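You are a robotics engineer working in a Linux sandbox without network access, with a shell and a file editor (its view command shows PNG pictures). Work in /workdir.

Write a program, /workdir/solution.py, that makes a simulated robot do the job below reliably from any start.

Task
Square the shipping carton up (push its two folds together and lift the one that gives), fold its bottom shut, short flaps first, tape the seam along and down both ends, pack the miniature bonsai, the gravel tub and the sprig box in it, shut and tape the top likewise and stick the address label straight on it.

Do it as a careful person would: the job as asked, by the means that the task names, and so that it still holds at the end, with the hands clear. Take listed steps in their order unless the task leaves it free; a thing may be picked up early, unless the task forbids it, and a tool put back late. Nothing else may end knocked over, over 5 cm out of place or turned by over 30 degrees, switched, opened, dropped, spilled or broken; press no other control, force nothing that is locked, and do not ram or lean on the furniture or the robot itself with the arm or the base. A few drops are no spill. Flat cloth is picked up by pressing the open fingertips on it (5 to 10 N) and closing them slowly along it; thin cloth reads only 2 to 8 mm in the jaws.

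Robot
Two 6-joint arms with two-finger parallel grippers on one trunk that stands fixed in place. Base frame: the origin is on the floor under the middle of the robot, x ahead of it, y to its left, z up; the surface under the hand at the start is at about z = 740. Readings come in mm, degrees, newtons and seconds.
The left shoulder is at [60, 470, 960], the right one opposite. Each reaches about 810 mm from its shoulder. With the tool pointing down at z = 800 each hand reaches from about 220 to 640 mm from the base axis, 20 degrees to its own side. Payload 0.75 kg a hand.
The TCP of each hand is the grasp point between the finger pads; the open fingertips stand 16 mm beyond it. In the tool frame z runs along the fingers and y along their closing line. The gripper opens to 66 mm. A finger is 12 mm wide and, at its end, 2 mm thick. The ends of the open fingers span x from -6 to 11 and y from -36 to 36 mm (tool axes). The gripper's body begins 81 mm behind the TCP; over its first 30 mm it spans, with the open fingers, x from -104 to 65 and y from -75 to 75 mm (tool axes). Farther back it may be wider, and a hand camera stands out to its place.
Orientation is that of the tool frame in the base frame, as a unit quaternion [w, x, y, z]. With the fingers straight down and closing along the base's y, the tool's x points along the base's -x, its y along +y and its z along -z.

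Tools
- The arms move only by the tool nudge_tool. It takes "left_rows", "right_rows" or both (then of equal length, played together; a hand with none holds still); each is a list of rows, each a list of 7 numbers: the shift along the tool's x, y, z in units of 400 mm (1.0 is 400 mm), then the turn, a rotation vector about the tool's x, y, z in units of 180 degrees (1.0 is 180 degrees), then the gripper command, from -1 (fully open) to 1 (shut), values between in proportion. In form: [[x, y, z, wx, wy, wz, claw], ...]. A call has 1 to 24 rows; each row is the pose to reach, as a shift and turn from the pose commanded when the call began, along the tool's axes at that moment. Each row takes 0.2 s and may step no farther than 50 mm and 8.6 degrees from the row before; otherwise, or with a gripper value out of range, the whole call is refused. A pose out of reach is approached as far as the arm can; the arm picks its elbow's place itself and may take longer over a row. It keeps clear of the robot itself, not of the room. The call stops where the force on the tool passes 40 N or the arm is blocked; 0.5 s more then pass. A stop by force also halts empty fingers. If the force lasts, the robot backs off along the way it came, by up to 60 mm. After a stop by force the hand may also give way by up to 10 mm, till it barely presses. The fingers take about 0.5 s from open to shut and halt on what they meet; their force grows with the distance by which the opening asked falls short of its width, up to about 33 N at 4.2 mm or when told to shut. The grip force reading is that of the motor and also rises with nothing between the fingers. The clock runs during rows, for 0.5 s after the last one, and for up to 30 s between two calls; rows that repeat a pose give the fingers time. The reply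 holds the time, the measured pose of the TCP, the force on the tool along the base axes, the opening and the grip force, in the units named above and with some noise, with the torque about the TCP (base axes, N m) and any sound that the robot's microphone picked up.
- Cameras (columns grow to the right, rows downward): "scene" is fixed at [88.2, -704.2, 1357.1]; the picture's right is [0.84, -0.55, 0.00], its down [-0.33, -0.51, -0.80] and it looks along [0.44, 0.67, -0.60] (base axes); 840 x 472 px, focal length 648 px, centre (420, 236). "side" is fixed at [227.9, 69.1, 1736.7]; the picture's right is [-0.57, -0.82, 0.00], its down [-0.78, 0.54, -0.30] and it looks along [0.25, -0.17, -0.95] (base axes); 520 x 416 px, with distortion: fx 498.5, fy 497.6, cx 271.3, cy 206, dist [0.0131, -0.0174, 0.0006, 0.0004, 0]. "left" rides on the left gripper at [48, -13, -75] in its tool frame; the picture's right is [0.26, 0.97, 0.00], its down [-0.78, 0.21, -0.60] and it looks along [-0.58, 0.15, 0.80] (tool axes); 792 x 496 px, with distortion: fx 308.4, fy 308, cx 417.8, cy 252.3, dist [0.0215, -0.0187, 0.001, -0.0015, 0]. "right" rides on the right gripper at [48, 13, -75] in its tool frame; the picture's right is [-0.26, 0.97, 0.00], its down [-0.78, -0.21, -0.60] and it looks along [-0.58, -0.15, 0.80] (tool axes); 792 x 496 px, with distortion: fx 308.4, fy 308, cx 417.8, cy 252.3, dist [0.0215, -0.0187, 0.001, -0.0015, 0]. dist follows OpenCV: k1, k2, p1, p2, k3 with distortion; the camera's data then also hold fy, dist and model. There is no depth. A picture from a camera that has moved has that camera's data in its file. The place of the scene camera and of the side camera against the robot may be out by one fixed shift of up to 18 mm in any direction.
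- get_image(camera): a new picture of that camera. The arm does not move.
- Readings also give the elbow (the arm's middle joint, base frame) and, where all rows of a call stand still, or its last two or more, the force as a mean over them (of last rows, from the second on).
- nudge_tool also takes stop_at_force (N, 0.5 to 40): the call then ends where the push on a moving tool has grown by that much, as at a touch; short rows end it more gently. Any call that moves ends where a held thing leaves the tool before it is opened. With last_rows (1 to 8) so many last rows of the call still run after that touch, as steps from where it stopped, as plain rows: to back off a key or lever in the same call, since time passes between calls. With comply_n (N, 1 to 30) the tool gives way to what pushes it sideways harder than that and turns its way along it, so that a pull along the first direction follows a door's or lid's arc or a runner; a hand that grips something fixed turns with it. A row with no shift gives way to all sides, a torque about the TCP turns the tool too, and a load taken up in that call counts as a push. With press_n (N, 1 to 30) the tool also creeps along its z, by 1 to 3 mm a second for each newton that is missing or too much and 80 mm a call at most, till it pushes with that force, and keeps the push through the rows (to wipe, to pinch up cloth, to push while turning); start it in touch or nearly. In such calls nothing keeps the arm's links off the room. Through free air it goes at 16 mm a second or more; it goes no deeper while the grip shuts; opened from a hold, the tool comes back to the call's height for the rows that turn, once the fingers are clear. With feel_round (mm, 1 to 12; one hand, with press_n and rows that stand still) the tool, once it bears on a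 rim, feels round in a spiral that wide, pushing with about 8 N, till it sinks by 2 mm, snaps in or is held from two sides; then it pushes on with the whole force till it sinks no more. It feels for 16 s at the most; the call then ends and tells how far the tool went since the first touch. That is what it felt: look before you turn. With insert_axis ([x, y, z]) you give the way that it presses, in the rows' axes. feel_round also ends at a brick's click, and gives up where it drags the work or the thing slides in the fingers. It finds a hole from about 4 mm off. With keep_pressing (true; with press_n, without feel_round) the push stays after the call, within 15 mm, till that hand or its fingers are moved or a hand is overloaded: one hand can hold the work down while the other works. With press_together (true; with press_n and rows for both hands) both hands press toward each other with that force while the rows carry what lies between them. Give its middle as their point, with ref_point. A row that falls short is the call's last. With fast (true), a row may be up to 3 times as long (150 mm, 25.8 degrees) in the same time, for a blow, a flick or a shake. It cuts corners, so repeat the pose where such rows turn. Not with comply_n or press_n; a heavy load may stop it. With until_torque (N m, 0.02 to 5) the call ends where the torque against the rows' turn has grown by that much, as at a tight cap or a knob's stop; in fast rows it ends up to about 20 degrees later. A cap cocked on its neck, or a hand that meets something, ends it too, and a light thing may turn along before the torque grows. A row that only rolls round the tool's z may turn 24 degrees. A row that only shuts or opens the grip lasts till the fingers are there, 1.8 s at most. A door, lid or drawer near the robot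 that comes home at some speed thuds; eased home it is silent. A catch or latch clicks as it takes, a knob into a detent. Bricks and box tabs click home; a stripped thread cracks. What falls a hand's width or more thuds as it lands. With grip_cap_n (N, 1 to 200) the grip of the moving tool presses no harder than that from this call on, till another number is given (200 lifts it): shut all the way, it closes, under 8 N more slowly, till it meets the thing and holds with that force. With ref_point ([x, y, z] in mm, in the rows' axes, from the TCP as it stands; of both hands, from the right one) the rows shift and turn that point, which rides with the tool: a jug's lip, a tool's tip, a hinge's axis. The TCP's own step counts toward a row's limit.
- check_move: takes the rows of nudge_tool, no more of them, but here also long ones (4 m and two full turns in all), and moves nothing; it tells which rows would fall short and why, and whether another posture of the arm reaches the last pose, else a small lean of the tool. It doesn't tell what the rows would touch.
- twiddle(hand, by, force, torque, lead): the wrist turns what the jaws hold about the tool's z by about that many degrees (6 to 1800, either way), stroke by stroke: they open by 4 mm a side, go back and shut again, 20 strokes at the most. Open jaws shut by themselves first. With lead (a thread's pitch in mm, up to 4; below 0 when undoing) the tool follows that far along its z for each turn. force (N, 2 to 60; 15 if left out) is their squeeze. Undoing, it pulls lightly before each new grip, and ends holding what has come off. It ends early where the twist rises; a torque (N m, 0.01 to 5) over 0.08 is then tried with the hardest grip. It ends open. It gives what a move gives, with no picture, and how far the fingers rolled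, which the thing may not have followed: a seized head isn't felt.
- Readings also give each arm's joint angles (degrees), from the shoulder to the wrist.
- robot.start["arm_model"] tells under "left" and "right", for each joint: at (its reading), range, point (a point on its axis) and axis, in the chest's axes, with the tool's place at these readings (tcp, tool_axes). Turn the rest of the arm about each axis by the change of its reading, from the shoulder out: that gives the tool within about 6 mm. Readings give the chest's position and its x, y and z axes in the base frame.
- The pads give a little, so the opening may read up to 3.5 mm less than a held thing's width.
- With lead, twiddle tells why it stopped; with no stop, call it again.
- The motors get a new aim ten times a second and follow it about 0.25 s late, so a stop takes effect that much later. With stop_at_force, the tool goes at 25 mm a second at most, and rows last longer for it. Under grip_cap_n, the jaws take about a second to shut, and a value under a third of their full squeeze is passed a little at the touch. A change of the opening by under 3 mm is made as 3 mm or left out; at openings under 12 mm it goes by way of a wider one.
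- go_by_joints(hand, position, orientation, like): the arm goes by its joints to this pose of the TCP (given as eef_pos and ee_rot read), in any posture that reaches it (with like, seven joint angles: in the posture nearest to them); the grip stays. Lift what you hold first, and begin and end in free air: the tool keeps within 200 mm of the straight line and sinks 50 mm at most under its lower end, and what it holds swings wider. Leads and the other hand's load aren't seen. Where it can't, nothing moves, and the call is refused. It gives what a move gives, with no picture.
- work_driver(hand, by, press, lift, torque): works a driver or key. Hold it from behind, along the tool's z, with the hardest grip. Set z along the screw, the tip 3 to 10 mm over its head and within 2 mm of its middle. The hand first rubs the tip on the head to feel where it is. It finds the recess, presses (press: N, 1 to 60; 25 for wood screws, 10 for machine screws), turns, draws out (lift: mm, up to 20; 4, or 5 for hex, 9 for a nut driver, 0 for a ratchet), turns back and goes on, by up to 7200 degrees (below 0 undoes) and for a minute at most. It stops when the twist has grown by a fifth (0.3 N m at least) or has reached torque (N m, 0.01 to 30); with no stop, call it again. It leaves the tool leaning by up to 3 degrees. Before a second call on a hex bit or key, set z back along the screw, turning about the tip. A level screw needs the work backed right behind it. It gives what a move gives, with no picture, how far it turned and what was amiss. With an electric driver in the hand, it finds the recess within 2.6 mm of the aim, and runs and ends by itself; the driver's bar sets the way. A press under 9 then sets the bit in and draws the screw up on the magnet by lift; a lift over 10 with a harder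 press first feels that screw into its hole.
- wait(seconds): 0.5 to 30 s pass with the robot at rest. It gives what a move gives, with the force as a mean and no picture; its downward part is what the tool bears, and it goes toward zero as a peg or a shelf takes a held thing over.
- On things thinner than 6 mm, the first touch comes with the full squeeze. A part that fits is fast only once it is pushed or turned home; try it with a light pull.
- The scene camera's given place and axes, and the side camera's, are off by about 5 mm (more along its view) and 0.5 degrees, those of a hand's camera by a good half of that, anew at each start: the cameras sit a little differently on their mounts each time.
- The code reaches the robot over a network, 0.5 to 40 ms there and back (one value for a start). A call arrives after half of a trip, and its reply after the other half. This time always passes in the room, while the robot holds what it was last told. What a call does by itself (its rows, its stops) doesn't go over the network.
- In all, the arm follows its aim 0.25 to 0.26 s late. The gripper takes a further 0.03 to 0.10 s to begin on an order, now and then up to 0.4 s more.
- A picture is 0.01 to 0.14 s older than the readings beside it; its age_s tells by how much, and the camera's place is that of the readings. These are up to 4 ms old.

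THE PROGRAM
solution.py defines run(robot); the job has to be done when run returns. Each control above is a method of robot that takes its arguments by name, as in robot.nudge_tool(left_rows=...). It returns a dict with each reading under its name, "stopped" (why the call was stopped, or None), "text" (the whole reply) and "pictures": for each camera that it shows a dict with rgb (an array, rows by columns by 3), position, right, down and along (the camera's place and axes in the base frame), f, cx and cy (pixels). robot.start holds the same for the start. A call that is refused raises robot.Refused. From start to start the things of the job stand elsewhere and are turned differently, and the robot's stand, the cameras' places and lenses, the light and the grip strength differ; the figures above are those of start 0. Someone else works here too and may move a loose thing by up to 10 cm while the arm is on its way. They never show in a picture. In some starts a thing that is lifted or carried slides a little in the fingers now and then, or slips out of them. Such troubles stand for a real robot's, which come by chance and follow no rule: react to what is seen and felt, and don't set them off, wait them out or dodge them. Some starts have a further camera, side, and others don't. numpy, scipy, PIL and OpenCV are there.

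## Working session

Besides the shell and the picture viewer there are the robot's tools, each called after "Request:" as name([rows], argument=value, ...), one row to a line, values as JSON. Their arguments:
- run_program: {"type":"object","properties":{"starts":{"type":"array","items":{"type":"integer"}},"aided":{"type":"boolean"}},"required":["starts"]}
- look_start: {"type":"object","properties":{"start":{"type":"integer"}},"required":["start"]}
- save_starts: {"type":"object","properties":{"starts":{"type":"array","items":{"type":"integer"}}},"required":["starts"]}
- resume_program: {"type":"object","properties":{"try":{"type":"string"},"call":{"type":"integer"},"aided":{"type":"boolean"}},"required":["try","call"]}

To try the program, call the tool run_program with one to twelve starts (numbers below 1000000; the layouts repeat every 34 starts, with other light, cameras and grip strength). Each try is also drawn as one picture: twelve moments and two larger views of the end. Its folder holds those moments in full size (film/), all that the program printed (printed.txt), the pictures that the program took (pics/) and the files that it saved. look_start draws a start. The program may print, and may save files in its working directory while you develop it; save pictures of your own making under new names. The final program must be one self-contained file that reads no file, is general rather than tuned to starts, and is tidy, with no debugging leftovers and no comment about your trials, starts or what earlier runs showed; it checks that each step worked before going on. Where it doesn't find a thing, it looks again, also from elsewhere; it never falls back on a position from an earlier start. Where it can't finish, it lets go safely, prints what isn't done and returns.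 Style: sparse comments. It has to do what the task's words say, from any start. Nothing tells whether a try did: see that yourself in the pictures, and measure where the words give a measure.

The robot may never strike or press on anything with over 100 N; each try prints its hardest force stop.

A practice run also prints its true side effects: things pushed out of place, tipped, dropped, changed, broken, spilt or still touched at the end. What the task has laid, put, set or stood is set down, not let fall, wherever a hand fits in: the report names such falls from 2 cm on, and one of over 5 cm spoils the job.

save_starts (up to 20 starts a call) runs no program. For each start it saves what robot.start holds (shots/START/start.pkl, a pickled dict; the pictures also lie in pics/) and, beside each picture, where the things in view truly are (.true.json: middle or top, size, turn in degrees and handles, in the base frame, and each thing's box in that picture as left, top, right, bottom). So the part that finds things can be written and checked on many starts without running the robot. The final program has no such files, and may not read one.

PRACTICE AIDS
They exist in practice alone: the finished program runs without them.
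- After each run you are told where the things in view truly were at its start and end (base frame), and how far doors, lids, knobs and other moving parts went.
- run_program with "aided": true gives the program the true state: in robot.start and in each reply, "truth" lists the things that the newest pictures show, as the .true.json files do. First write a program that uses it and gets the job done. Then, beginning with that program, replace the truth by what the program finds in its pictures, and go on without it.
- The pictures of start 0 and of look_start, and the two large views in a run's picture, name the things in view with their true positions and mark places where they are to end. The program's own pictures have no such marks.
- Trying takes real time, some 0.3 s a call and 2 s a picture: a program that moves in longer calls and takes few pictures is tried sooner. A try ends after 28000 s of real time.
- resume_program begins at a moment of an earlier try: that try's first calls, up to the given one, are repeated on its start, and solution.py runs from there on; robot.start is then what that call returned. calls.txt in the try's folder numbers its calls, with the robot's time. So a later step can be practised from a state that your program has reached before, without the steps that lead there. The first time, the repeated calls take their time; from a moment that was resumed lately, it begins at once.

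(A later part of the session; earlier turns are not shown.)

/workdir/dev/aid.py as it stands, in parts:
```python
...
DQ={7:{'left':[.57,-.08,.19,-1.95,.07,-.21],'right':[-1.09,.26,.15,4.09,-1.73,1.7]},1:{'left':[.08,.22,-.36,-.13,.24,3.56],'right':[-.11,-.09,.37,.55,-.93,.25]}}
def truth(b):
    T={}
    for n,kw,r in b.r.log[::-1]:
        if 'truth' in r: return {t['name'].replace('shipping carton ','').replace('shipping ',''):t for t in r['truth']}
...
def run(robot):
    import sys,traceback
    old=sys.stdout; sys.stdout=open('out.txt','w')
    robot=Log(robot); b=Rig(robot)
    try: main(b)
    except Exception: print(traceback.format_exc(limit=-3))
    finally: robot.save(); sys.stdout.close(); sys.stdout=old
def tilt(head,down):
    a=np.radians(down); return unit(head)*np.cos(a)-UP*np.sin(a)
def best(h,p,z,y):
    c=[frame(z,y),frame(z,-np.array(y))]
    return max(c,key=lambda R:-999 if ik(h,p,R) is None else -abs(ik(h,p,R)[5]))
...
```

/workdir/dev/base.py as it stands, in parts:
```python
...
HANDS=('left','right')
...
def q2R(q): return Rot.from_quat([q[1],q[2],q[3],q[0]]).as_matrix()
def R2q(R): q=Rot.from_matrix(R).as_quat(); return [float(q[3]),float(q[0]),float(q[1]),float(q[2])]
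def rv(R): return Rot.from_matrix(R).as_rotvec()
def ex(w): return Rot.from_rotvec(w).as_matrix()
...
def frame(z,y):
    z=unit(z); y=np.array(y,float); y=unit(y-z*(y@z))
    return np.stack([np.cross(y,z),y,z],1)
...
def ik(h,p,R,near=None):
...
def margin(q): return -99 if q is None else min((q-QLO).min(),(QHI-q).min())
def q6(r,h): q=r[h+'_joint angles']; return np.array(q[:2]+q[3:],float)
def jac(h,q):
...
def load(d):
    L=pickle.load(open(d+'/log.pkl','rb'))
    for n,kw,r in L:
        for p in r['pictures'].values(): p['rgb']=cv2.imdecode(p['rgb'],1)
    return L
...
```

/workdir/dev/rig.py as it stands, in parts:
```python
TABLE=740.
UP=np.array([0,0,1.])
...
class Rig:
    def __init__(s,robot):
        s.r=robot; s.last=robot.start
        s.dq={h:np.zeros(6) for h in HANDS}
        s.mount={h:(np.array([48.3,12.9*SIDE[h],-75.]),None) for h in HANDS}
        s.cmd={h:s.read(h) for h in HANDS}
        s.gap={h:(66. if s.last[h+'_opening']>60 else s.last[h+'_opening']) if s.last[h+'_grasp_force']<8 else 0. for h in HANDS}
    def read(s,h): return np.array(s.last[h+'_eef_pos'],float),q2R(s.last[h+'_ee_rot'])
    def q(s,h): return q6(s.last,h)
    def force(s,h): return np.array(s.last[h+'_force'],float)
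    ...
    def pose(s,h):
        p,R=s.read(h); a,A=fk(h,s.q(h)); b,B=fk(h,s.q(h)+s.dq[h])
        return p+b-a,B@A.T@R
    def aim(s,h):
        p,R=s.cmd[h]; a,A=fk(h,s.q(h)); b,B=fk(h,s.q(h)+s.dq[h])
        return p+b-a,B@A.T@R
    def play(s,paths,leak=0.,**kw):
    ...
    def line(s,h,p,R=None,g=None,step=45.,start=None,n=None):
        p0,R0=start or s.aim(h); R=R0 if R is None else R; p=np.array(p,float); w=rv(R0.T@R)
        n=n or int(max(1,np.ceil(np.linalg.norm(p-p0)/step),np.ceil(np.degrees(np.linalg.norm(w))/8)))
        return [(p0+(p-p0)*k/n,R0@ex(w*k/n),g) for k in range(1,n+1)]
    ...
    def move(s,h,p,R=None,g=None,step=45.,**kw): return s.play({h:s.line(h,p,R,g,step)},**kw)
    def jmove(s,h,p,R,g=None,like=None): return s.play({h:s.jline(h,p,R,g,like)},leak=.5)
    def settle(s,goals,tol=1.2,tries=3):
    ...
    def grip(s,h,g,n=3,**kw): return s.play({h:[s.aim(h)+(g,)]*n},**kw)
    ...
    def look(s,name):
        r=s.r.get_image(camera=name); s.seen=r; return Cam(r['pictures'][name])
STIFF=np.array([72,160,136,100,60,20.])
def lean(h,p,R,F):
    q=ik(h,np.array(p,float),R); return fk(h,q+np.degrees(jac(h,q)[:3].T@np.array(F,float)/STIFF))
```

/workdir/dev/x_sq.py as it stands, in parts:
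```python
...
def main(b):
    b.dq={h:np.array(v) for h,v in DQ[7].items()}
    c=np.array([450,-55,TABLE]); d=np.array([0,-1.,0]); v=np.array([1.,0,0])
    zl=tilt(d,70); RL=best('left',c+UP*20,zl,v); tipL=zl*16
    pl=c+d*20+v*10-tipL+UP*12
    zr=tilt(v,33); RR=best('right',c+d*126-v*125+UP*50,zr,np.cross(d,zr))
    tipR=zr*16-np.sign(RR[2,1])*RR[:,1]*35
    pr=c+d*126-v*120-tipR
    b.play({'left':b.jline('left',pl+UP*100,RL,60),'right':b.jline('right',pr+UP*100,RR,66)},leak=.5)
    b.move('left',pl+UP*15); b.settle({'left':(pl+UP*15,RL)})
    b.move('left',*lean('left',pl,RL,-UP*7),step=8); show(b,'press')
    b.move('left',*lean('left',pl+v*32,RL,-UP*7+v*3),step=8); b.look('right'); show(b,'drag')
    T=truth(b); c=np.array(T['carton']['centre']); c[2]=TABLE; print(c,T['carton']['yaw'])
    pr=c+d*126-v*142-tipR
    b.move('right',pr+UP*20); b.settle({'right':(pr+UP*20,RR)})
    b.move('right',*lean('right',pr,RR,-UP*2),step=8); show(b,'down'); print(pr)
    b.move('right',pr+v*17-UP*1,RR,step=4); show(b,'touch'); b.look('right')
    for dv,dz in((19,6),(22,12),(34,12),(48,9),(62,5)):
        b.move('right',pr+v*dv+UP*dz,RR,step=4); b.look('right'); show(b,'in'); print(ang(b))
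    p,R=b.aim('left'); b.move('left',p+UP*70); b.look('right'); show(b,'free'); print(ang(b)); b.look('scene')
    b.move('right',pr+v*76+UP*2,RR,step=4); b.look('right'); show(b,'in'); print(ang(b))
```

Request:
run_program(starts=[7], aided=true)

```text
start 7: the program ran to its end; ended at 0 s after 0 calls; force stops 0; side effects: none; picture: runs/025_start7/film.png
truly, at the start (base frame, mm): shipping carton middle [450.0, -55.0, 742.0], turned -90.0 degrees; miniature bonsai middle [456.0, 315.0, 783.0], turned -162.0 degrees; shipping carton inside top [400.0, -55.0, 818.0], turned -90.0 degrees; gravel tub middle [312.0, 283.0, 771.0], turned 174.0 degrees; sprig box middle [315.0, 152.0, 757.0], turned -12.0 degrees; address label middle [555.0, 220.0, 815.0], turned -90.0 degrees; shipping carton front bottom flap middle [356.0, -55.0, 742.0], turned to 0.0 degrees (shut 90.0, open 0.0); shipping carton left bottom flap middle [360.0, -20.0, 748.0], turned to 0.0 degrees (shut 90.0, open 0.0); shipping carton back bottom flap middle [356.0, -205.0, 751.0], turned to 0.0 degrees (shut 90.0, open 0.0); shipping carton left wall middle [450.0, -20.0, 748.0], turned to 2.0 degrees (shut 90.0, open 0.0); shipping carton back wall middle [450.0, -205.0, 751.0], turned to 178.0 degrees (shut 90.0, open 0.0); label feeder middle [581.0, 220.0, 777.0], turned -90.0 degrees; shipping carton left top flap middle [540.0, -20.0, 748.0], turned to 0.0 degrees (shut 90.0, open 0.0); shipping carton front top flap middle [544.0, -55.0, 742.0], turned to 0.0 degrees (shut 90.0, open 0.0); shipping carton back top flap middle [544.0, -205.0, 751.0], turned to 0.0 degrees (shut 90.0, open 0.0); red tape gun middle [464.0, -456.0, 769.0], turned 10.0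 degrees
truly, at the end (base frame, mm): shipping carton middle [450.0, -55.0, 742.0], turned -90.0 degrees; miniature bonsai middle [456.0, 315.0, 783.0], turned -162.0 degrees; shipping carton inside top [400.0, -55.0, 818.0], turned -90.0 degrees; gravel tub middle [312.0, 283.0, 771.0], turned 174.0 degrees; sprig box middle [315.0, 152.0, 757.0], turned -12.0 degrees; address label middle [555.0, 220.0, 815.0], turned -90.0 degrees; shipping carton front bottom flap middle [356.0, -55.0, 742.0], turned to 0.0 degrees (shut 90.0, open 0.0); shipping carton left bottom flap middle [360.0, -20.0, 748.0], turned to 0.0 degrees (shut 90.0, open 0.0); shipping carton back bottom flap middle [356.0, -205.0, 751.0], turned to 0.0 degrees (shut 90.0, open 0.0); shipping carton left wall middle [450.0, -20.0, 748.0], turned to 2.0 degrees (shut 90.0, open 0.0); shipping carton back wall middle [450.0, -205.0, 751.0], turned to 178.0 degrees (shut 90.0, open 0.0); label feeder middle [581.0, 220.0, 777.0], turned -90.0 degrees; shipping carton left top flap middle [540.0, -20.0, 748.0], turned to 0.0 degrees (shut 90.0, open 0.0); shipping carton front top flap middle [544.0, -55.0, 742.0], turned to 0.0 degrees (shut 90.0, open 0.0); shipping carton back top flap middle [544.0, -205.0, 751.0], turned to 0.0 degrees (shut 90.0, open 0.0); red tape gun middle [464.0, -456.0, 769.0], turned 10.0 degrees
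truly, parts that move: shipping carton front bottom flap turns from 90 (shut) to 0 (open) degrees: 0 at the start, 0 to 0 on the way, 0 at the end; shipping carton left bottom flap turns from 90 (shut) to 0 (open) degrees: 0 at the start, 0 to 0 on the way, 0 at the end; shipping carton back bottom flap turns from 90 (shut) to 0 (open) degrees: 0 at the start, 0 to 0 on the way, 0 at the end; shipping carton left wall turns from 90 (shut) to 0 (open) degrees: 2 at the start, 2 to 2 on the way, 2 at the end; shipping carton back wall turns from 90 (shut) to 0 (open) degrees: 178 at the start, 178 to 178 on the way, 178 at the end; shipping carton left top flap turns from 90 (shut) to 0 (open) degrees: 0 at the start, 0 to 0 on the way, 0 at the end; shipping carton front top flap turns from 90 (shut) to 0 (open) degrees: 0 at the start, 0 to 0 on the way, 0 at the end; shipping carton back top flap turns from 90 (shut) to 0 (open) degrees: 0 at the start, 0 to 0 on the way, 0 at the end
```

```bash
cd /workdir; ./last; ./mo right,scene 4 400 - 2:
```

```text
/workdir/runs/025_start7
Traceback (most recent call last):
  File "solution.py", line 205, in run
    try: main(b)
         ~~~~^^^
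  File "solution.py", line 232, in main
    b.play({'left':b.jline('left',pl+UP*100,RL,60),'right':b.jline('right',pr+UP*100,RR,66)},leak=.5)
                   ~~~~~~~^^^^^^^^^^^^^^^^^^^^^^^^
  File "solution.py", line 162, in jline
    if q1 is None: raise ValueError(f'{h} hand cannot reach {np.round(p)}')
                   ^^^^^^^^^^^^^^^^^^^^^^^^^^^^^^^^^^^^^^^^^^^^^^^^^^^^^^^^
ValueError: left hand cannot reach [460. -70. 867.]Traceback (most recent call last):
  File "/workdir/./mo", line 15, in <module>
    H=max(i.shape[0] for i in o); o=[np.pad(i,((0,H-i.shape[0]),(0,0),(0,0))) for i in o]
ValueError: max() iterable argument is empty
```

View /workdir/tmp/m.png

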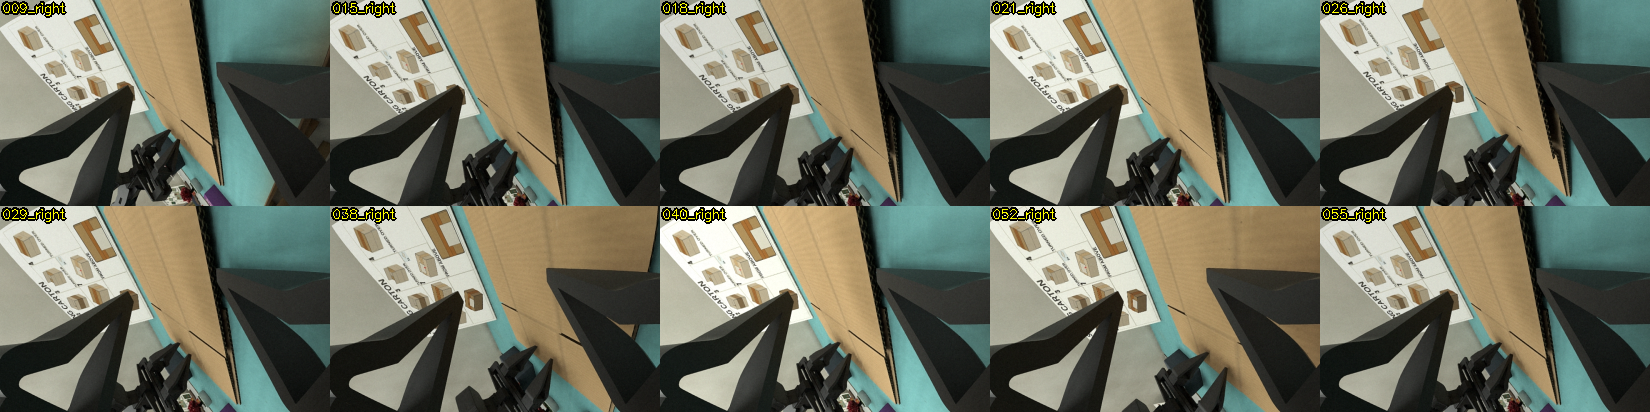

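```bash
cd /workdir; cat > dev/dry.py <<'E'
# kinematic mock: python3 dev/dry.py [start] [run call]
import sys,pickle,json,glob,os,numpy as np
sys.path.insert(0,'/workdir'); exec(open('/workdir/dev/base.py').read())
S=sys.argv[1] if len(sys.argv)>1 else '7'
class Mock:
    class Refused(Exception): pass
    def __init__(s):
        if len(sys.argv)>2:
            L=[l for l in load(glob.glob(f'/workdir/runs/{sys.argv[1]}*')[0]) if l[0]!='note']; k=int(sys.argv[2]); st=dict(L[0][2]); 
            for l in L[:k+1]:
                pics=dict(st['pictures'],**l[2]['pictures']); st.update(l[2]); st['pictures']=pics
            s.start=st
        else:
            s.start=pickle.load(open(f'/workdir/shots/{S}/start.pkl','rb')); T={}
            for f in glob.glob(f'/workdir/shots/{S}/pics/*.true.json'):
                for t in json.load(open(f))['things']: T[t['name']]=t
            s.start['truth']=list(T.values())
        s.st=dict(s.start,stopped=None,text=''); s.n=0
    def out(s): s.n+=1; return dict(s.st,pictures={})
    def nudge_tool(s,**kw):
        for h in HANDS:
            rows=kw.get(h+'_rows')
            if not rows: continue
            assert len(rows)<=24
            p0,R0=np.array(s.st[h+'_eef_pos']),q2R(s.st[h+'_ee_rot']); q=q6(s.st,h)
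            for r in rows:
                p,R=p0+R0@np.array(r[:3])*400,R0@ex(np.array(r[3:6])*np.pi); q=ik(h,p,R,q)
                assert q is not None and margin(q)>=0,(h,p,q)
                W=p-R[:,2]*199.6
                if W[0]<165 and W[2]>800 and abs(W[1])<330: print('near trunk',h,W.round(),file=sys.stderr)
            s.st[h+'_eef_pos']=list(p); s.st[h+'_ee_rot']=R2q(R); s.st[h+'_joint angles']=[q[0],q[1],0,*q[2:]]; s.st[h+'_opening']=33*(1-r[6])
        return s.out()
    def get_image(s,camera): return dict(s.out(),pictures={camera:s.start['pictures'].get(camera) or list(s.start['pictures'].values())[0]})
    def wait(s,seconds): return s.out()
    def check_move(s,**kw): return s.out()
import solution; os.chdir('/workdir/tmp'); m=Mock(); solution.run(m)
t=open('out.txt').read(); i=t.find('Traceback'); print('dry ok, calls',m.n) if i<0 else print(t[max(0,i-200):i]+'\n'.join(l for l in t[i:].split('\n') if '~~' not in l and '^^' not in l))
E
cat > mk <<'E'
#!/bin/bash
cd /workdir; f=$1; shift; cat dev/base.py dev/rig.py dev/aid.py $f > solution.py; python3 dev/dry.py "$@" 2>&1 | awk '!/near trunk/ || n++<3'
E
sed -i 's/zl=tilt(d,70)/zl=tilt(d,58)/; s/pl=c+d\*20+v\*10/pl=c+d*10+v*0/' dev/x_sq.py; ./mk dev/x_sq.py
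```

```text
near trunk right [ 163. -179.  989.]
press #3 l:[442. -47. 740.] e[0. 0. 0.] F[-0. -1. -0.] o60 r:[ 336. -181.  878.] e[0. 0. 0.] F[-0. -0. -0.] o66 | kw178 lw2 C[450 -55 742] y-90 t0 
Traceback (most recent call last):
  File "/workdir/solution.py", line 235, in main
    b.move('left',*lean('left',pl+v*32,RL,-UP*7+v*3),step=8); b.look('right'); show(b,'drag')
  File "/workdir/solution.py", line 168, in move
    def move(s,h,p,R=None,g=None,step=45.,**kw): return s.play({h:s.line(h,p,R,g,step)},**kw)
  File "/workdir/solution.py", line 129, in play
    if margin(q)<0 or abs(q[4])<10: raise ValueError(f'{h} joint limit {q.round()}')
ValueError: left joint limit [ 44.  71.  36.  27.  55. -57.]
```

```bash
cd /workdir; sed -i 's/pl=c+d\*10+v\*0/pl=c-d*15+v*0/; s/-UP\*7/-UP*6/g; s/zl=tilt(d,58)/zl=tilt(d+v*.4,52)/; s/RL=best(.left.,c+UP\*20,zl,v)/RL=best("left",c+UP*20,zl,np.cross(UP,zl))/' dev/x_sq.py; ./mk dev/x_sq.py
```

```text
near trunk right [ 163. -179.  989.]
near trunk right [ 152. -178.  949.]
near trunk right [ 141. -178.  908.]
dry ok, calls 24
```

Request:
run_program(starts=[7], aided=true)

```text
start 7: the program ran to its end; ended at 24 s after 30 calls; force stops 0; side effects: post carton back bottom is still touched; post carton right bottom is still touched; picture: runs/026_start7/film.png
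truly, at the start (base frame, mm): shipping carton middle [450.0, -55.0, 742.0], turned -90.0 degrees; miniature bonsai middle [456.0, 315.0, 783.0], turned -162.0 degrees; shipping carton inside top [400.0, -55.0, 818.0], turned -90.0 degrees; gravel tub middle [312.0, 283.0, 771.0], turned 174.0 degrees; sprig box middle [315.0, 152.0, 757.0], turned -12.0 degrees; address label middle [555.0, 220.0, 815.0], turned -90.0 degrees; shipping carton front bottom flap middle [356.0, -55.0, 742.0], turned to 0.0 degrees (shut 90.0, open 0.0); shipping carton left bottom flap middle [360.0, -20.0, 748.0], turned to 0.0 degrees (shut 90.0, open 0.0); shipping carton back bottom flap middle [356.0, -205.0, 751.0], turned to 0.0 degrees (shut 90.0, open 0.0); shipping carton left wall middle [450.0, -20.0, 748.0], turned to 2.0 degrees (shut 90.0, open 0.0); shipping carton back wall middle [450.0, -205.0, 751.0], turned to 178.0 degrees (shut 90.0, open 0.0); label feeder middle [581.0, 220.0, 777.0], turned -90.0 degrees; shipping carton left top flap middle [540.0, -20.0, 748.0], turned to 0.0 degrees (shut 90.0, open 0.0); shipping carton front top flap middle [544.0, -55.0, 742.0], turned to 0.0 degrees (shut 90.0, open 0.0); shipping carton back top flap middle [544.0, -205.0, 751.0], turned to 0.0 degrees (shut 90.0, open 0.0); red tape gun middle [464.0, -456.0, 769.0], turned 10.0 degrees
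truly, at the end (base frame, mm): shipping carton middle [500.0, -47.0, 742.0], turned -82.0 degrees; miniature bonsai middle [456.0, 315.0, 783.0], turned -162.0 degrees; shipping carton inside top [451.0, -54.0, 818.0], turned -82.0 degrees; gravel tub middle [312.0, 283.0, 771.0], turned 174.0 degrees; sprig box middle [315.0, 152.0, 757.0], turned -12.0 degrees; address label middle [555.0, 220.0, 815.0], turned -90.0 degrees; shipping carton back bottom flap middle [428.0, -209.0, 752.0], turned to -2.3 degrees (shut 90.0, open 0.0); shipping carton left wall middle [495.0, -12.0, 748.0], turned to 2.0 degrees (shut 90.0, open 0.0); shipping carton right bottom flap middle [437.0, -243.0, 744.0], turned to -0.0 degrees (shut 90.0, open 0.0); shipping carton left bottom flap middle [406.0, -25.0, 748.0], turned to 0.0 degrees (shut 90.0, open 0.0); shipping carton front bottom flap middle [407.0, -60.0, 742.0], turned to 0.0 degrees (shut 90.0, open 0.0); shipping carton left top flap middle [584.0, 0.0, 748.0], turned to 0.0 degrees (shut 90.0, open 0.0); shipping carton back wall middle [521.0, -196.0, 751.0], turned to 178.0 degrees (shut 90.0, open 0.0); shipping carton front top flap middle [593.0, -34.0, 742.0], turned to 0.1 degrees (shut 90.0, open 0.0); shipping carton back top flap middle [614.0, -183.0, 751.0], turned to 0.0 degrees (shut 90.0, open 0.0); label feeder middle [581.0, 220.0, 777.0], turned -90.0 degrees
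truly, parts that move: shipping carton front bottom flap turns from 90 (shut) to 0 (open) degrees: 0 at the start, 0 to 0 on the way, 0 at the end; shipping carton left bottom flap turns from 90 (shut) to 0 (open) degrees: 0 at the start, 0 to 0 on the way, 0 at the end; shipping carton back bottom flap turns from 90 (shut) to 0 (open) degrees: 0 at the start, -3.8 to 0 on the way, -2.3 at the end; shipping carton left wall turns from 90 (shut) to 0 (open) degrees: 2 at the start, 2 to 2 on the way, 2 at the end; shipping carton back wall turns from 90 (shut) to 0 (open) degrees: 178 at the start, 178 to 178 on the way, 178 at the end; shipping carton left top flap turns from 90 (shut) to 0 (open) degrees: 0 at the start, 0 to 0 on the way, 0 at the end; shipping carton front top flap turns from 90 (shut) to 0 (open) degrees: 0 at the start, 0 to 0.1 on the way, 0.1 at the end; shipping carton back top flap turns from 90 (shut) to 0 (open) degrees: 0 at the start, 0 to 0 on the way, 0 at the end
```

```bash
cd /workdir; ./last; ./mo right,scene 4 400 - 2:
```

```text
/workdir/runs/026_start7
press #6 l:[444. -30. 770.] e[ 5. -7. 26.] F[-4.  6. 15.] o60 r:[ 337. -180.  877.] e[-0.  1. -1.] F[ 2.  2. -2.] o66 | kw178 lw2 C[450 -56 742] y-90 t0 
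drag #8 l:[467. -38. 770.] e[-16. -22.  23.] F[-9.  4. 13.] o60 r:[ 337. -180.  877.] e[-0.  1. -1.] F[ 0.  3. -2.] o66 | kw178 lw2 C[472 -66 742] y-91 t0 
[472. -66. 740.] -91.0
down #13 l:[468. -38. 770.] e[-15. -22.  24.] F[-8.  3. 12.] o60 r:[ 334. -197.  777.] e[-0. -4.  1.] F[-1. -2.  2.] o66 | kw178 lw2 C[474 -66 742] y-91 t0 
[ 335.6 -192.   778.1]
touch #14 l:[468. -38. 770.] e[-15. -22.  24.] F[-8.  2. 12.] o60 r:[ 350. -193.  777.] e[-2. -1. -0.] F[-1. -2.  2.] o66 | kw178 lw2 C[474 -66 742] y-91 t0 
in #17 l:[468. -38. 770.] e[-15. -22.  24.] F[-8.  2. 11.] o60 r:[ 352. -194.  778.] e[-2. -2. -6.] F[ 0.  1. -3.] o66 | kw178 lw2 C[474 -66 742] y-91 t0 
kw178.0 lw2.0
in #19 l:[468. -38. 770.] e[-15. -22.  24.] F[-7.  2. 11.] o60 r:[ 353. -194.  783.] e[-4. -2. -8.] F[-0. -0. -4.] o66 | kb-1 kw178 lw2 C[474 -66 742] y-91 t0 
kb-1.2 kw178.0 lw2.0
in #21 l:[474. -35. 770.] e[ -9. -19.  24.] F[-4. -0. 10.] o60 r:[ 363. -196.  783.] e[-6. -3. -7.] F[-2. -0. -3.] o66 | kb-2 kw178 lw2 C[480 -63 742] y-89 t0 
kb-2.4 kw178.0 lw2.0
in #23 l:[482. -30. 770.] e[ -1. -14.  24.] F[-2. -1.  9.] o60 r:[ 378. -194.  784.] e[-6. -2. -3.] F[-4. -2.  1.] o66 | kb-3 kw178 lw2 C[489 -58 742] y-87 t0 
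kb-3.8 kw178.0 lw2.0
in #25 l:[485. -28. 770.] e[  2. -12.  24.] F[-2. -1.  8.] o60 r:[ 391. -193.  781.] e[-7. -1. -2.] F[-4. -3.  1.] o66 | kb-3 kw178 lw2 C[492 -55 742] y-86 t0 
kb-3.4 kw178.0 lw2.0
free #27 l:[479. -16. 806.] e[ -4.   0. -10.] F[ 4. -5. -2.] o60 r:[ 394. -193.  782.] e[-4. -1. -2.] F[-2. -3.  1.] o66 | kb-2 kw178 lw2 C[490 -49 742] y-84 t0 
kb-2.8 kw178.0 ft0.1 lw2.0
in #30 l:[479. -15. 806.] e[ -4.   1. -10.] F[ 5. -5. -3.] o60 r:[ 407. -193.  780.] e[-4. -1. -1.] F[-2. -2.  2.] o66 | kb-2 kw178 lw2 C[500 -47 742] y-82 t0 
kb-2.3 kw178.0 ft0.1 lw2.0
/workdir/runs/026_start7 10 (750, 1600, 3)
```

View /workdir/tmp/m.png

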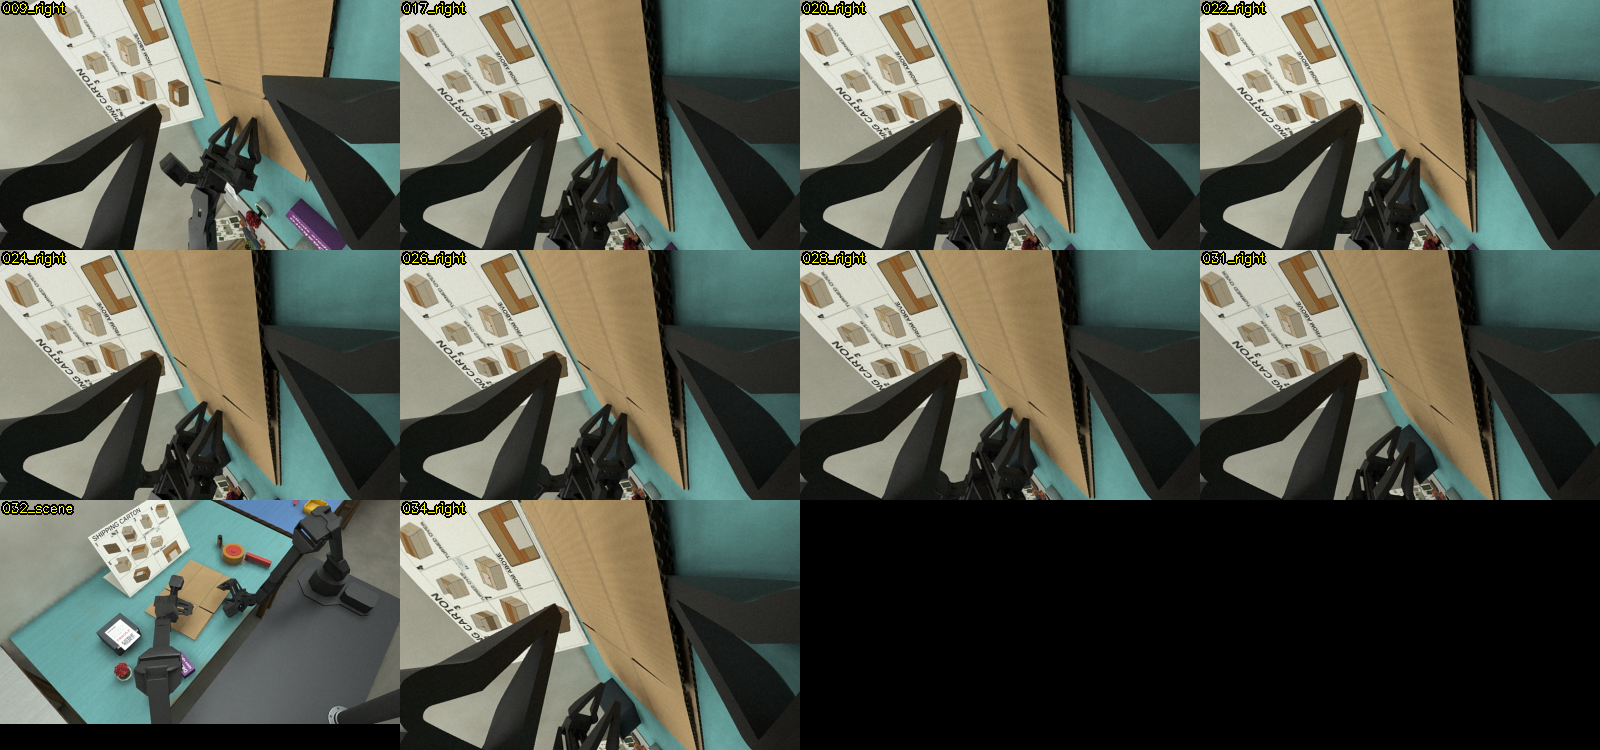

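```bash
cd /workdir; cat >> dev/aid.py <<'E'
def ang(b):
    T=truth(b); return ' '.join(''.join(w[0] if w!='back' else 'k' for w in n.split()[:2])+'%.1f'%T[n]['now'] for n in sorted(T) if 'now' in T[n] and abs(T[n]['now'])>=.1 and n!='back wall')
def S(b,tag,cam=None,hands=HANDS):
    if cam: b.look(cam)
    T=truth(b); o=f'{tag} #{len([l for l in b.r.log if l[0] not in("note","start")])}'
    I=lambda x:','.join('%d'%round(v) for v in x)
    for h in hands: o+=f' {h[0]}:{I(b.pose(h)[0])} e{I(b.pose(h)[0]-b.aim(h)[0])} F{I(b.force(h))}'
    c=T.get('carton'); print(o,'|',ang(b),f"C{I(c['centre'])} y{c['yaw']:.0f} t{c['tilt']}" if c else '',{k:str(v)[:70] for k,v in b.last.items() if k=="stopped" and v or 'sound' in k or 'hear' in k} or '')
E
cat > dev/x_sq.py <<'E'
def main(b):
    b.dq={h:np.array(v) for h,v in DQ[7].items()}
    c=np.array([474,-66,TABLE]); d=np.array([0,-1.,0]); v=np.array([1.,0,0])
    zr=tilt(v,33); RR=best('right',c+d*126-v*125+UP*50,zr,np.cross(d,zr))
    tipR=zr*16-np.sign(RR[2,1])*RR[:,1]*35
    pl,RL=b.pose('left'); b.gap['left']=60
    b.move('left',*lean('left',pl,RL,-UP*7-v*2),step=8); S(b,'hold')
    pr=c+d*126-v*144-tipR
    b.move('right',pr+UP*20,RR); b.settle({'right':(pr+UP*20,RR)})
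    b.move('right',*lean('right',pr,RR,-UP*2),step=8); S(b,'down'); print(pr)
    b.move('right',pr+v*18-UP*1,RR,step=4); S(b,'touch')
    for dv,dz in((21,8),(23,15),(36,20),(50,22)):
        b.move('right',pr+v*dv+UP*dz,RR,step=4); S(b,'in','right')
    def at(a):
        a=np.radians(a); return c+d*126-v*(54+56*np.cos(a))+UP*(8+56*np.sin(a))-tipR
    for top in(25,50,80,110):
        b.play({'right':[(at(a),RR,None) for a in np.linspace(12,top,10)]}); S(b,f'a{top}','right')
        b.play({'right':[(at(a),RR,None) for a in np.linspace(top,6,10)]}); S(b,'back','right')
    b.wait(10); S(b,'wait','scene')
E
./mk dev/x_sq.py 026 8
```

```text
near trunk right [ 163. -183.  948.]
near trunk right [ 163. -189.  908.]
near trunk right [ 163. -189.  901.]
dry ok, calls 30
```

Request:
resume_program(try="026_start7", call=8, aided=true)

```text
start 7: the program ran to its end; ended at 52 s after 31 calls; force stops 0; side effects: post carton left is still touched; picture: runs/027_start7/film.png
truly, at the start (base frame, mm): shipping carton middle [450.0, -55.0, 742.0], turned -90.0 degrees; miniature bonsai middle [456.0, 315.0, 783.0], turned -162.0 degrees; shipping carton inside top [400.0, -55.0, 818.0], turned -90.0 degrees; gravel tub middle [312.0, 283.0, 771.0], turned 174.0 degrees; sprig box middle [315.0, 152.0, 757.0], turned -12.0 degrees; address label middle [555.0, 220.0, 815.0], turned -90.0 degrees; shipping carton front bottom flap middle [356.0, -55.0, 742.0], turned to 0.0 degrees (shut 90.0, open 0.0); shipping carton left bottom flap middle [360.0, -20.0, 748.0], turned to 0.0 degrees (shut 90.0, open 0.0); shipping carton back bottom flap middle [356.0, -205.0, 751.0], turned to 0.0 degrees (shut 90.0, open 0.0); shipping carton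 left wall middle [450.0, -20.0, 748.0], turned to 2.0 degrees (shut 90.0, open 0.0); shipping carton back wall middle [450.0, -205.0, 751.0], turned to 178.0 degrees (shut 90.0, open 0.0); label feeder middle [581.0, 220.0, 777.0], turned -90.0 degrees; shipping carton left top flap middle [540.0, -20.0, 748.0], turned to 0.0 degrees (shut 90.0, open 0.0); shipping carton front top flap middle [544.0, -55.0, 742.0], turned to 0.0 degrees (shut 90.0, open 0.0); shipping carton back top flap middle [544.0, -205.0, 751.0], turned to 0.0 degrees (shut 90.0, open 0.0); red tape gun middle [464.0, -456.0, 769.0], turned 10.0 degrees
truly, at the end (base frame, mm): shipping carton middle [491.0, -59.0, 742.0], turned -83.0 degrees; miniature bonsai middle [456.0, 315.0, 783.0], turned -162.0 degrees; shipping carton inside top [442.0, -65.0, 818.0], turned -83.0 degrees; gravel tub middle [312.0, 283.0, 771.0], turned 174.0 degrees; sprig box middle [315.0, 152.0, 757.0], turned -12.0 degrees; address label middle [555.0, 220.0, 815.0], turned -90.0 degrees; shipping carton left wall middle [487.0, -24.0, 748.0], turned to 2.0 degrees (shut 90.0, open 0.0); shipping carton back bottom flap middle [416.0, -219.0, 760.0], turned to -13.5 degrees (shut 90.0, open 0.0); shipping carton left bottom flap middle [398.0, -35.0, 748.0], turned to 0.0 degrees (shut 90.0, open 0.0); shipping carton right bottom flap middle [423.0, -253.0, 744.0], turned to -0.0 degrees (shut 90.0, open 0.0); shipping carton front bottom flap middle [398.0, -70.0, 742.0], turned to 0.0 degrees (shut 90.0, open 0.0); shipping carton left top flap middle [577.0, -14.0, 748.0], turned to 0.0 degrees (shut 90.0, open 0.0); shipping carton front top flap middle [584.0, -49.0, 742.0], turned to 0.0 degrees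 (shut 90.0, open 0.0); shipping carton back wall middle [508.0, -208.0, 751.0], turned to 178.0 degrees (shut 90.0, open 0.0); shipping carton back top flap middle [602.0, -197.0, 751.0], turned to 0.0 degrees (shut 90.0, open 0.0); label feeder middle [581.0, 220.0, 777.0], turned -90.0 degrees
truly, parts that move: shipping carton front bottom flap turns from 90 (shut) to 0 (open) degrees: 0 at the start, 0 to 0 on the way, 0 at the end; shipping carton left bottom flap turns from 90 (shut) to 0 (open) degrees: 0 at the start, 0 to 0 on the way, 0 at the end; shipping carton back bottom flap turns from 90 (shut) to 0 (open) degrees: 0 at the start, -35.8 to 0 on the way, -13.5 at the end; shipping carton left wall turns from 90 (shut) to 0 (open) degrees: 2 at the start, 2 to 2 on the way, 2 at the end; shipping carton back wall turns from 90 (shut) to 0 (open) degrees: 178 at the start, 178 to 178 on the way, 178 at the end; shipping carton left top flap turns from 90 (shut) to 0 (open) degrees: 0 at the start, 0 to 0 on the way, 0 at the end; shipping carton front top flap turns from 90 (shut) to 0 (open) degrees: 0 at the start, 0 to 0 on the way, 0 at the end; shipping carton back top flap turns from 90 (shut) to 0 (open) degrees: 0 at the start, 0 to 0 on the way, 0 at the end
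```

```bash
cd /workdir; ./last; ./mo right,scene 5 320 - 3:
```

```text
/workdir/runs/027_start7
hold #1 l:468,-38,769 e20,-5,28 F-4,1,22 r:337,-181,877 e0,0,0 F1,3,-1 | lw2.0 C474,-66,742 y-91 t0 
down #4 l:468,-38,769 e21,-5,28 F-4,0,22 r:334,-198,775 e0,-4,-1 F-5,-5,7 | lw2.0 C474,-66,742 y-91 t0 
[ 335.6 -192.   778.1]
touch #5 l:468,-38,769 e21,-5,28 F-6,3,25 r:353,-197,775 e0,-5,-2 F-1,-2,2 | lw2.0 C474,-66,742 y-91 t0 
in #7 l:468,-38,769 e21,-5,28 F-5,2,24 r:355,-196,777 e-2,-4,-9 F-1,2,-3 | lw2.0 C474,-66,742 y-91 t0 
in #9 l:468,-38,769 e21,-5,28 F-4,2,24 r:356,-195,783 e-3,-3,-11 F0,2,-4 | kb-2.6 lw2.0 C474,-66,742 y-91 t0 
in #11 l:470,-38,769 e22,-4,28 F-2,-2,21 r:363,-197,783 e-9,-4,-16 F-5,-1,-4 | kb-4.3 lw2.0 C476,-66,742 y-90 t0 
in #13 l:473,-36,769 e25,-2,28 F-1,-2,21 r:375,-198,785 e-10,-6,-16 F-6,-2,-5 | kb-7.1 lw2.0 C480,-64,742 y-88 t0 
a25 #15 l:473,-36,769 e25,-2,28 F-3,0,23 r:371,-199,795 e-3,-7,-15 F0,2,-9 | kb-13.4 lw2.0 C480,-64,742 y-88 t0 
back #17 l:473,-36,769 e25,-2,28 F-3,-1,22 r:369,-199,786 e0,-7,-6 F-1,-2,0 | kb-6.0 lw2.0 C480,-64,742 y-88 t0 
a50 #19 l:475,-35,769 e27,-1,28 F0,-2,20 r:378,-198,809 e-11,-6,-20 F-4,-1,-8 | kb-23.8 lw2.0 C482,-63,742 y-88 t0 
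back #21 l:475,-35,769 e27,-1,28 F-1,-1,20 r:371,-198,789 e1,-6,-3 F0,-2,2 | kb-8.9 lw2.0 C482,-63,742 y-87 t0 
a80 #23 l:481,-30,769 e34,4,28 F0,-2,20 r:404,-197,823 e-12,-5,-19 F-6,-2,-4 | kb-35.8 lw2.0 C491,-59,742 y-83 t0 
back #25 l:481,-30,769 e34,4,28 F-1,0,21 r:371,-195,791 e2,-3,-1 F0,1,3 | kb-13.5 lw2.0 C491,-59,742 y-83 t0 
a110 #27 l:481,-30,769 e34,4,28 F-1,0,22 r:441,-195,834 e-3,-3,-4 F-3,-3,2 | kb-13.5 lw2.0 C491,-59,742 y-83 t0 
back #29 l:481,-30,769 e34,4,28 F0,0,21 r:370,-197,789 e1,-5,-3 F1,-1,2 | kb-13.5 lw2.0 C491,-59,742 y-83 t0 
wait #31 l:481,-30,769 e34,4,28 F-1,0,22 r:370,-196,789 e0,-4,-3 F-1,-1,1 | kb-13.5 lw2.0 C491,-59,742 y-83 t0 
/workdir/runs/027_start7 11 (600, 1600, 3)
```

View /workdir/tmp/m.png

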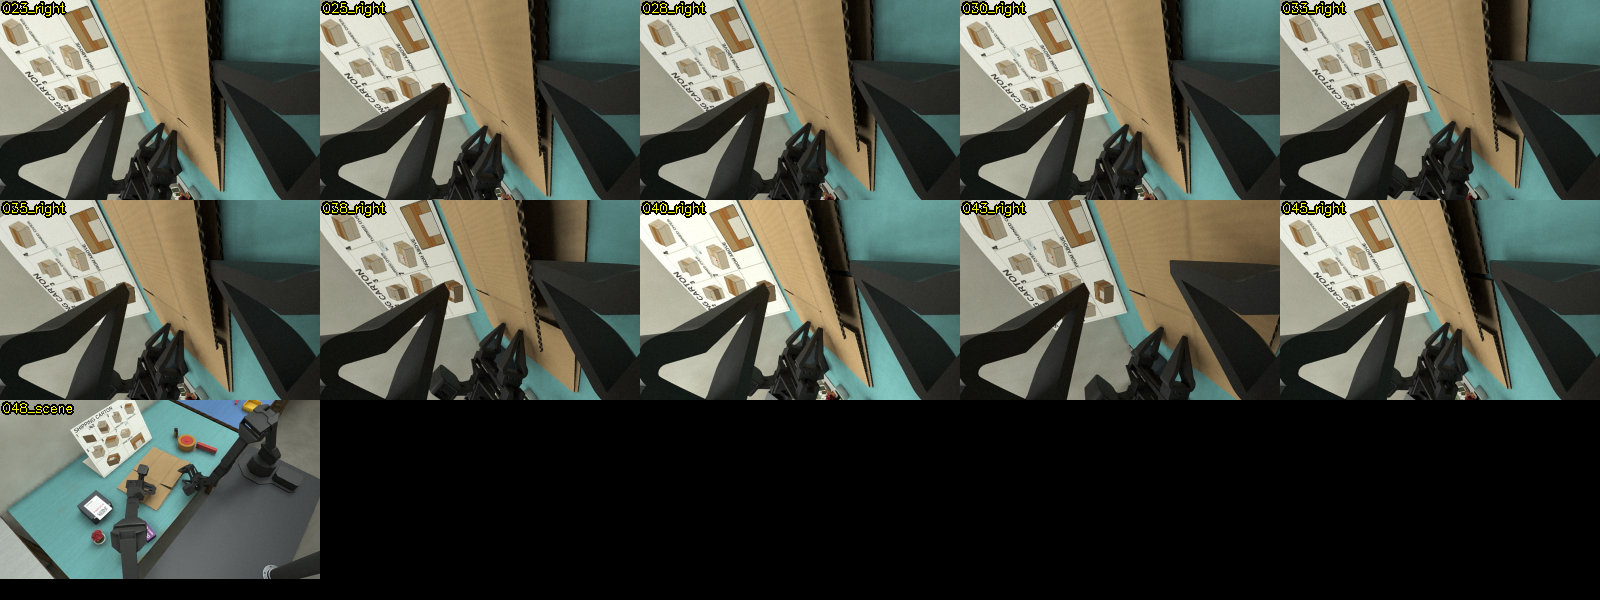

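```bash
cd /workdir
cat > tmp/lay.py <<'E'
import json,glob,cv2,numpy as np
def load(s):
    T={}
    for f in glob.glob(f'shots/{s}/pics/*.true.json'):
        for t in json.load(open(f))['things']: T[t['name']]=t
    return T
names=set(); o=[]; k=.24
for s in range(34):
    T=load(s); names|=set(T); im=np.full((165,270,3),255,np.uint8)
    P=lambda p:(int((480-p[1])*k),int((800-p[0])*k))
    def box(c,yaw,a0,a1,b0,b1,col):
        a=np.radians(yaw); u=np.array([np.cos(a),np.sin(a)]); v=np.array([-u[1],u[0]])
        cv2.polylines(im,[np.array([P(np.array(c[:2])+u*x+v*y) for x,y in((a0,b0),(a1,b0),(a1,b1),(a0,b1))])],True,col,1)
    for y in(470,-470): cv2.circle(im,P((60,y)),int(590*k),(200,200,200))
    cv2.line(im,P((250,999)),P((250,-999)),(160,160,160))
    for n,t in T.items():
        if n=='shipping carton': box(t['centre'],t['yaw'],-110,260,-132,132,(0,100,200))
        elif 'size' in t and 'centre' in t:
            sx,sy=t['size'][:2]; box(t['centre'],t['yaw'],-sx/2,sx/2,-sy/2,sy/2,(0,0,255) if 'gun' in n else (0,150,0) if any(w in n for w in('bonsai','tub','sprig')) else (0,0,0))
    cv2.putText(im,str(s),(2,12),0,.45,(0,0,0)); cv2.rectangle(im,(0,0),(269,164),(0,0,0)); o.append(im)
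o+=[o[0]*0]*2
cv2.imwrite('tmp/m.png',np.vstack([np.hstack(o[i:i+6]) for i in range(0,36,6)])); print([n for n in names if 'carton' not in n])
E
python3 tmp/lay.py
```

```text
['pagoda plinth', 'label feeder', 'gravel tub', 'leaflet', 'miniature bonsai', 'large roof', 'sprig box', 'medium roof', 'red tape gun', 'address label']
```

View /workdir/tmp/m.png

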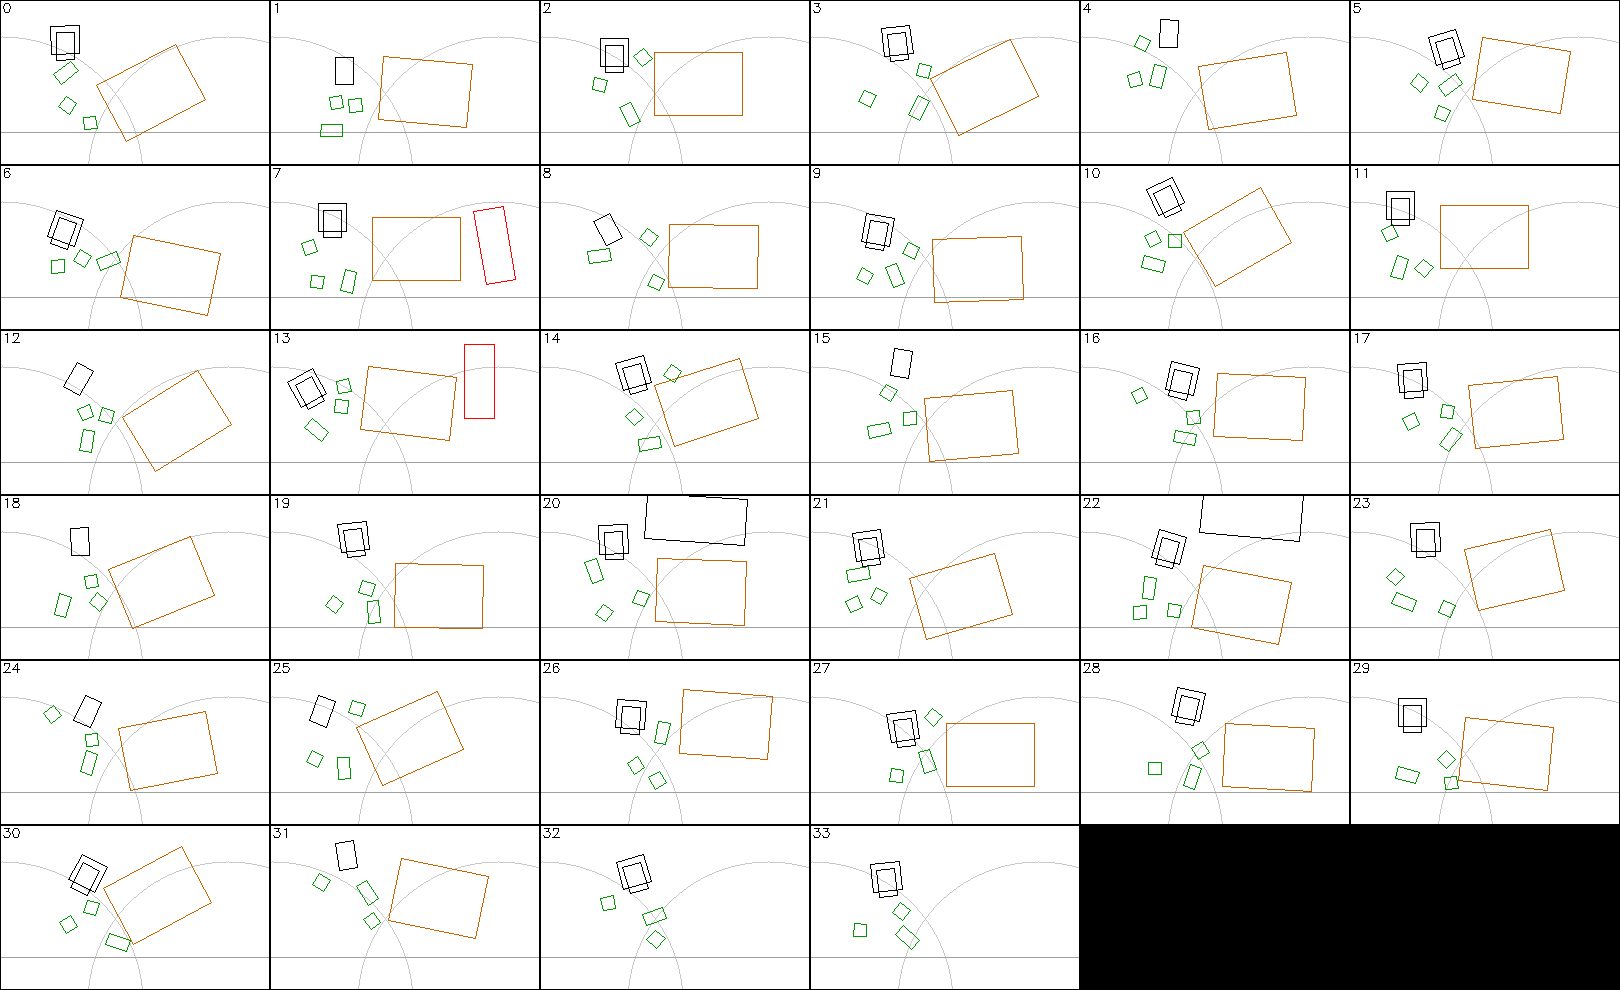

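```bash
cd /workdir; tail -2 runs/027_start7/calls.txt; cat >> dev/aid.py <<'E'
def lowtip(R,gap): return R[:,2]*16-np.sign(R[2,1])*R[:,1]*(gap/2+2)
def cframe(b):
    t=truth(b)['carton']; a=np.radians(t['yaw']); d=np.array([np.cos(a),np.sin(a),0]); return np.array([*t['centre'][:2],TABLE]),d,np.cross(UP,d)
def track(b,goals,k=.8,**kw):
    paths={}
    for h,(p0,p1,R) in goals.items():
        a,A=b.pose(h); c,C=b.aim(h); paths[h]=b.line(h,c+(p1-p0)+k*(p0-a),ex(k*rv(R@A.T))@C,step=20)
    return b.play(paths,**kw)
E
cat > dev/x_sq.py <<'E'
def main(b):
    b.dq={h:np.array(v) for h,v in DQ[7].items()}
    c=np.array([491,-59,TABLE]); a=np.radians(-83); d=np.array([np.cos(a),np.sin(a),0]); v=np.cross(UP,d)
    pl,RL=b.pose('left'); pr,RR=b.pose('right')
    b.play({'left':b.line('left',pl+UP*70),'right':b.line('right',pr-v*20+UP*5)})
    zr=tilt(v-d*.2,30); RR=best('right',c+d*220-v*125+UP*50,zr,np.cross(d,zr))
    pr=c+d*215-v*118+UP*25
    b.move('right',pr-v*45+UP*40,RR,g=36)
    zl=tilt(v+d*.45,38); RL=best('left',c+d*70-v*125+UP*50,zl,np.cross(d,zl)); tl=lowtip(RL,66)
    pl=c+d*75-v*117+UP*3.5-tl
    b.jmove('left',pl-zl*40+UP*60,RL,66); b.move('left',pl-v*25+UP*9); b.settle({'left':(pl-v*25+UP*9,RL)}); S(b,'l','left')
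    b.move('left',pl+UP*7,step=6); b.settle({'left':(pl+UP*6,RL)}); S(b,'lin','left')
    b.move('left',*lean('left',pl,RL,-UP*10),step=6); S(b,'pin','left')
    b.move('right',pr-zr*35); b.settle({'right':(pr-zr*35,RR)}); b.move('right',pr,step=6); b.settle({'right':(pr,RR)}); S(b,'rin','right')
    b.grip('right',0,4); S(b,'grip','right')
    p0=b.pose('right')[0]; prev=p0
    for h in (15,30,45,60,80,100,120,140):
        t=np.arcsin(min(1,h*.6/150)); p=p0+UP*h-d*150*(1-np.cos(t))+v*h*.08
        track(b,{'right':(prev,p,RR)}); prev=p; S(b,f'h{h}','left')
    b.look('scene'); b.look('right')
E
./mk dev/x_sq.py 027 31
```

```text
38 51.6 s wait
39 51.7 s get_image
Traceback (most recent call last):
  File "/workdir/solution.py", line 245, in main
    b.move('right',pr-v*45+UP*40,RR,g=36)
  File "/workdir/solution.py", line 168, in move
    def move(s,h,p,R=None,g=None,step=45.,**kw): return s.play({h:s.line(h,p,R,g,step)},**kw)
  File "/workdir/solution.py", line 129, in play
    if margin(q)<0 or abs(q[4])<10: raise ValueError(f'{h} joint limit {q.round()}')
ValueError: right joint limit [  52.   21.  146. -132.   41.  184.]
```

```bash
cd /workdir; python3 - <<'E'
s=open('dev/x_sq.py').read()
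s=s.replace("RR=best('right',c+d*220-v*125+UP*50,zr,np.cross(d,zr))","RR=frame(zr,np.cross(d,zr)*np.sign(np.cross(d,zr)@RR[:,1]))")
open('dev/x_sq.py','w').write(s)
E
./mk dev/x_sq.py 027 31
```

```text
Traceback (most recent call last):
  File "/workdir/solution.py", line 248, in main
    b.jmove('left',pl-zl*40+UP*60,RL,66); b.move('left',pl-v*25+UP*9); b.settle({'left':(pl-v*25+UP*9,RL)}); S(b,'l','left')
  File "/workdir/solution.py", line 168, in move
    def move(s,h,p,R=None,g=None,step=45.,**kw): return s.play({h:s.line(h,p,R,g,step)},**kw)
  File "/workdir/solution.py", line 129, in play
    if margin(q)<0 or abs(q[4])<10: raise ValueError(f'{h} joint limit {q.round()}')
ValueError: left joint limit [ 74.  71.  36. -55.  54.   9.]
```

```bash
cd /workdir; sed -i 's/zl=tilt(v+d\*.45,38)/zl=tilt(v+d*.85,38)/; s/pl=c+d\*75/pl=c+d*68/' dev/x_sq.py; ./mk dev/x_sq.py 027 31
```

```text
dry ok, calls 32
```

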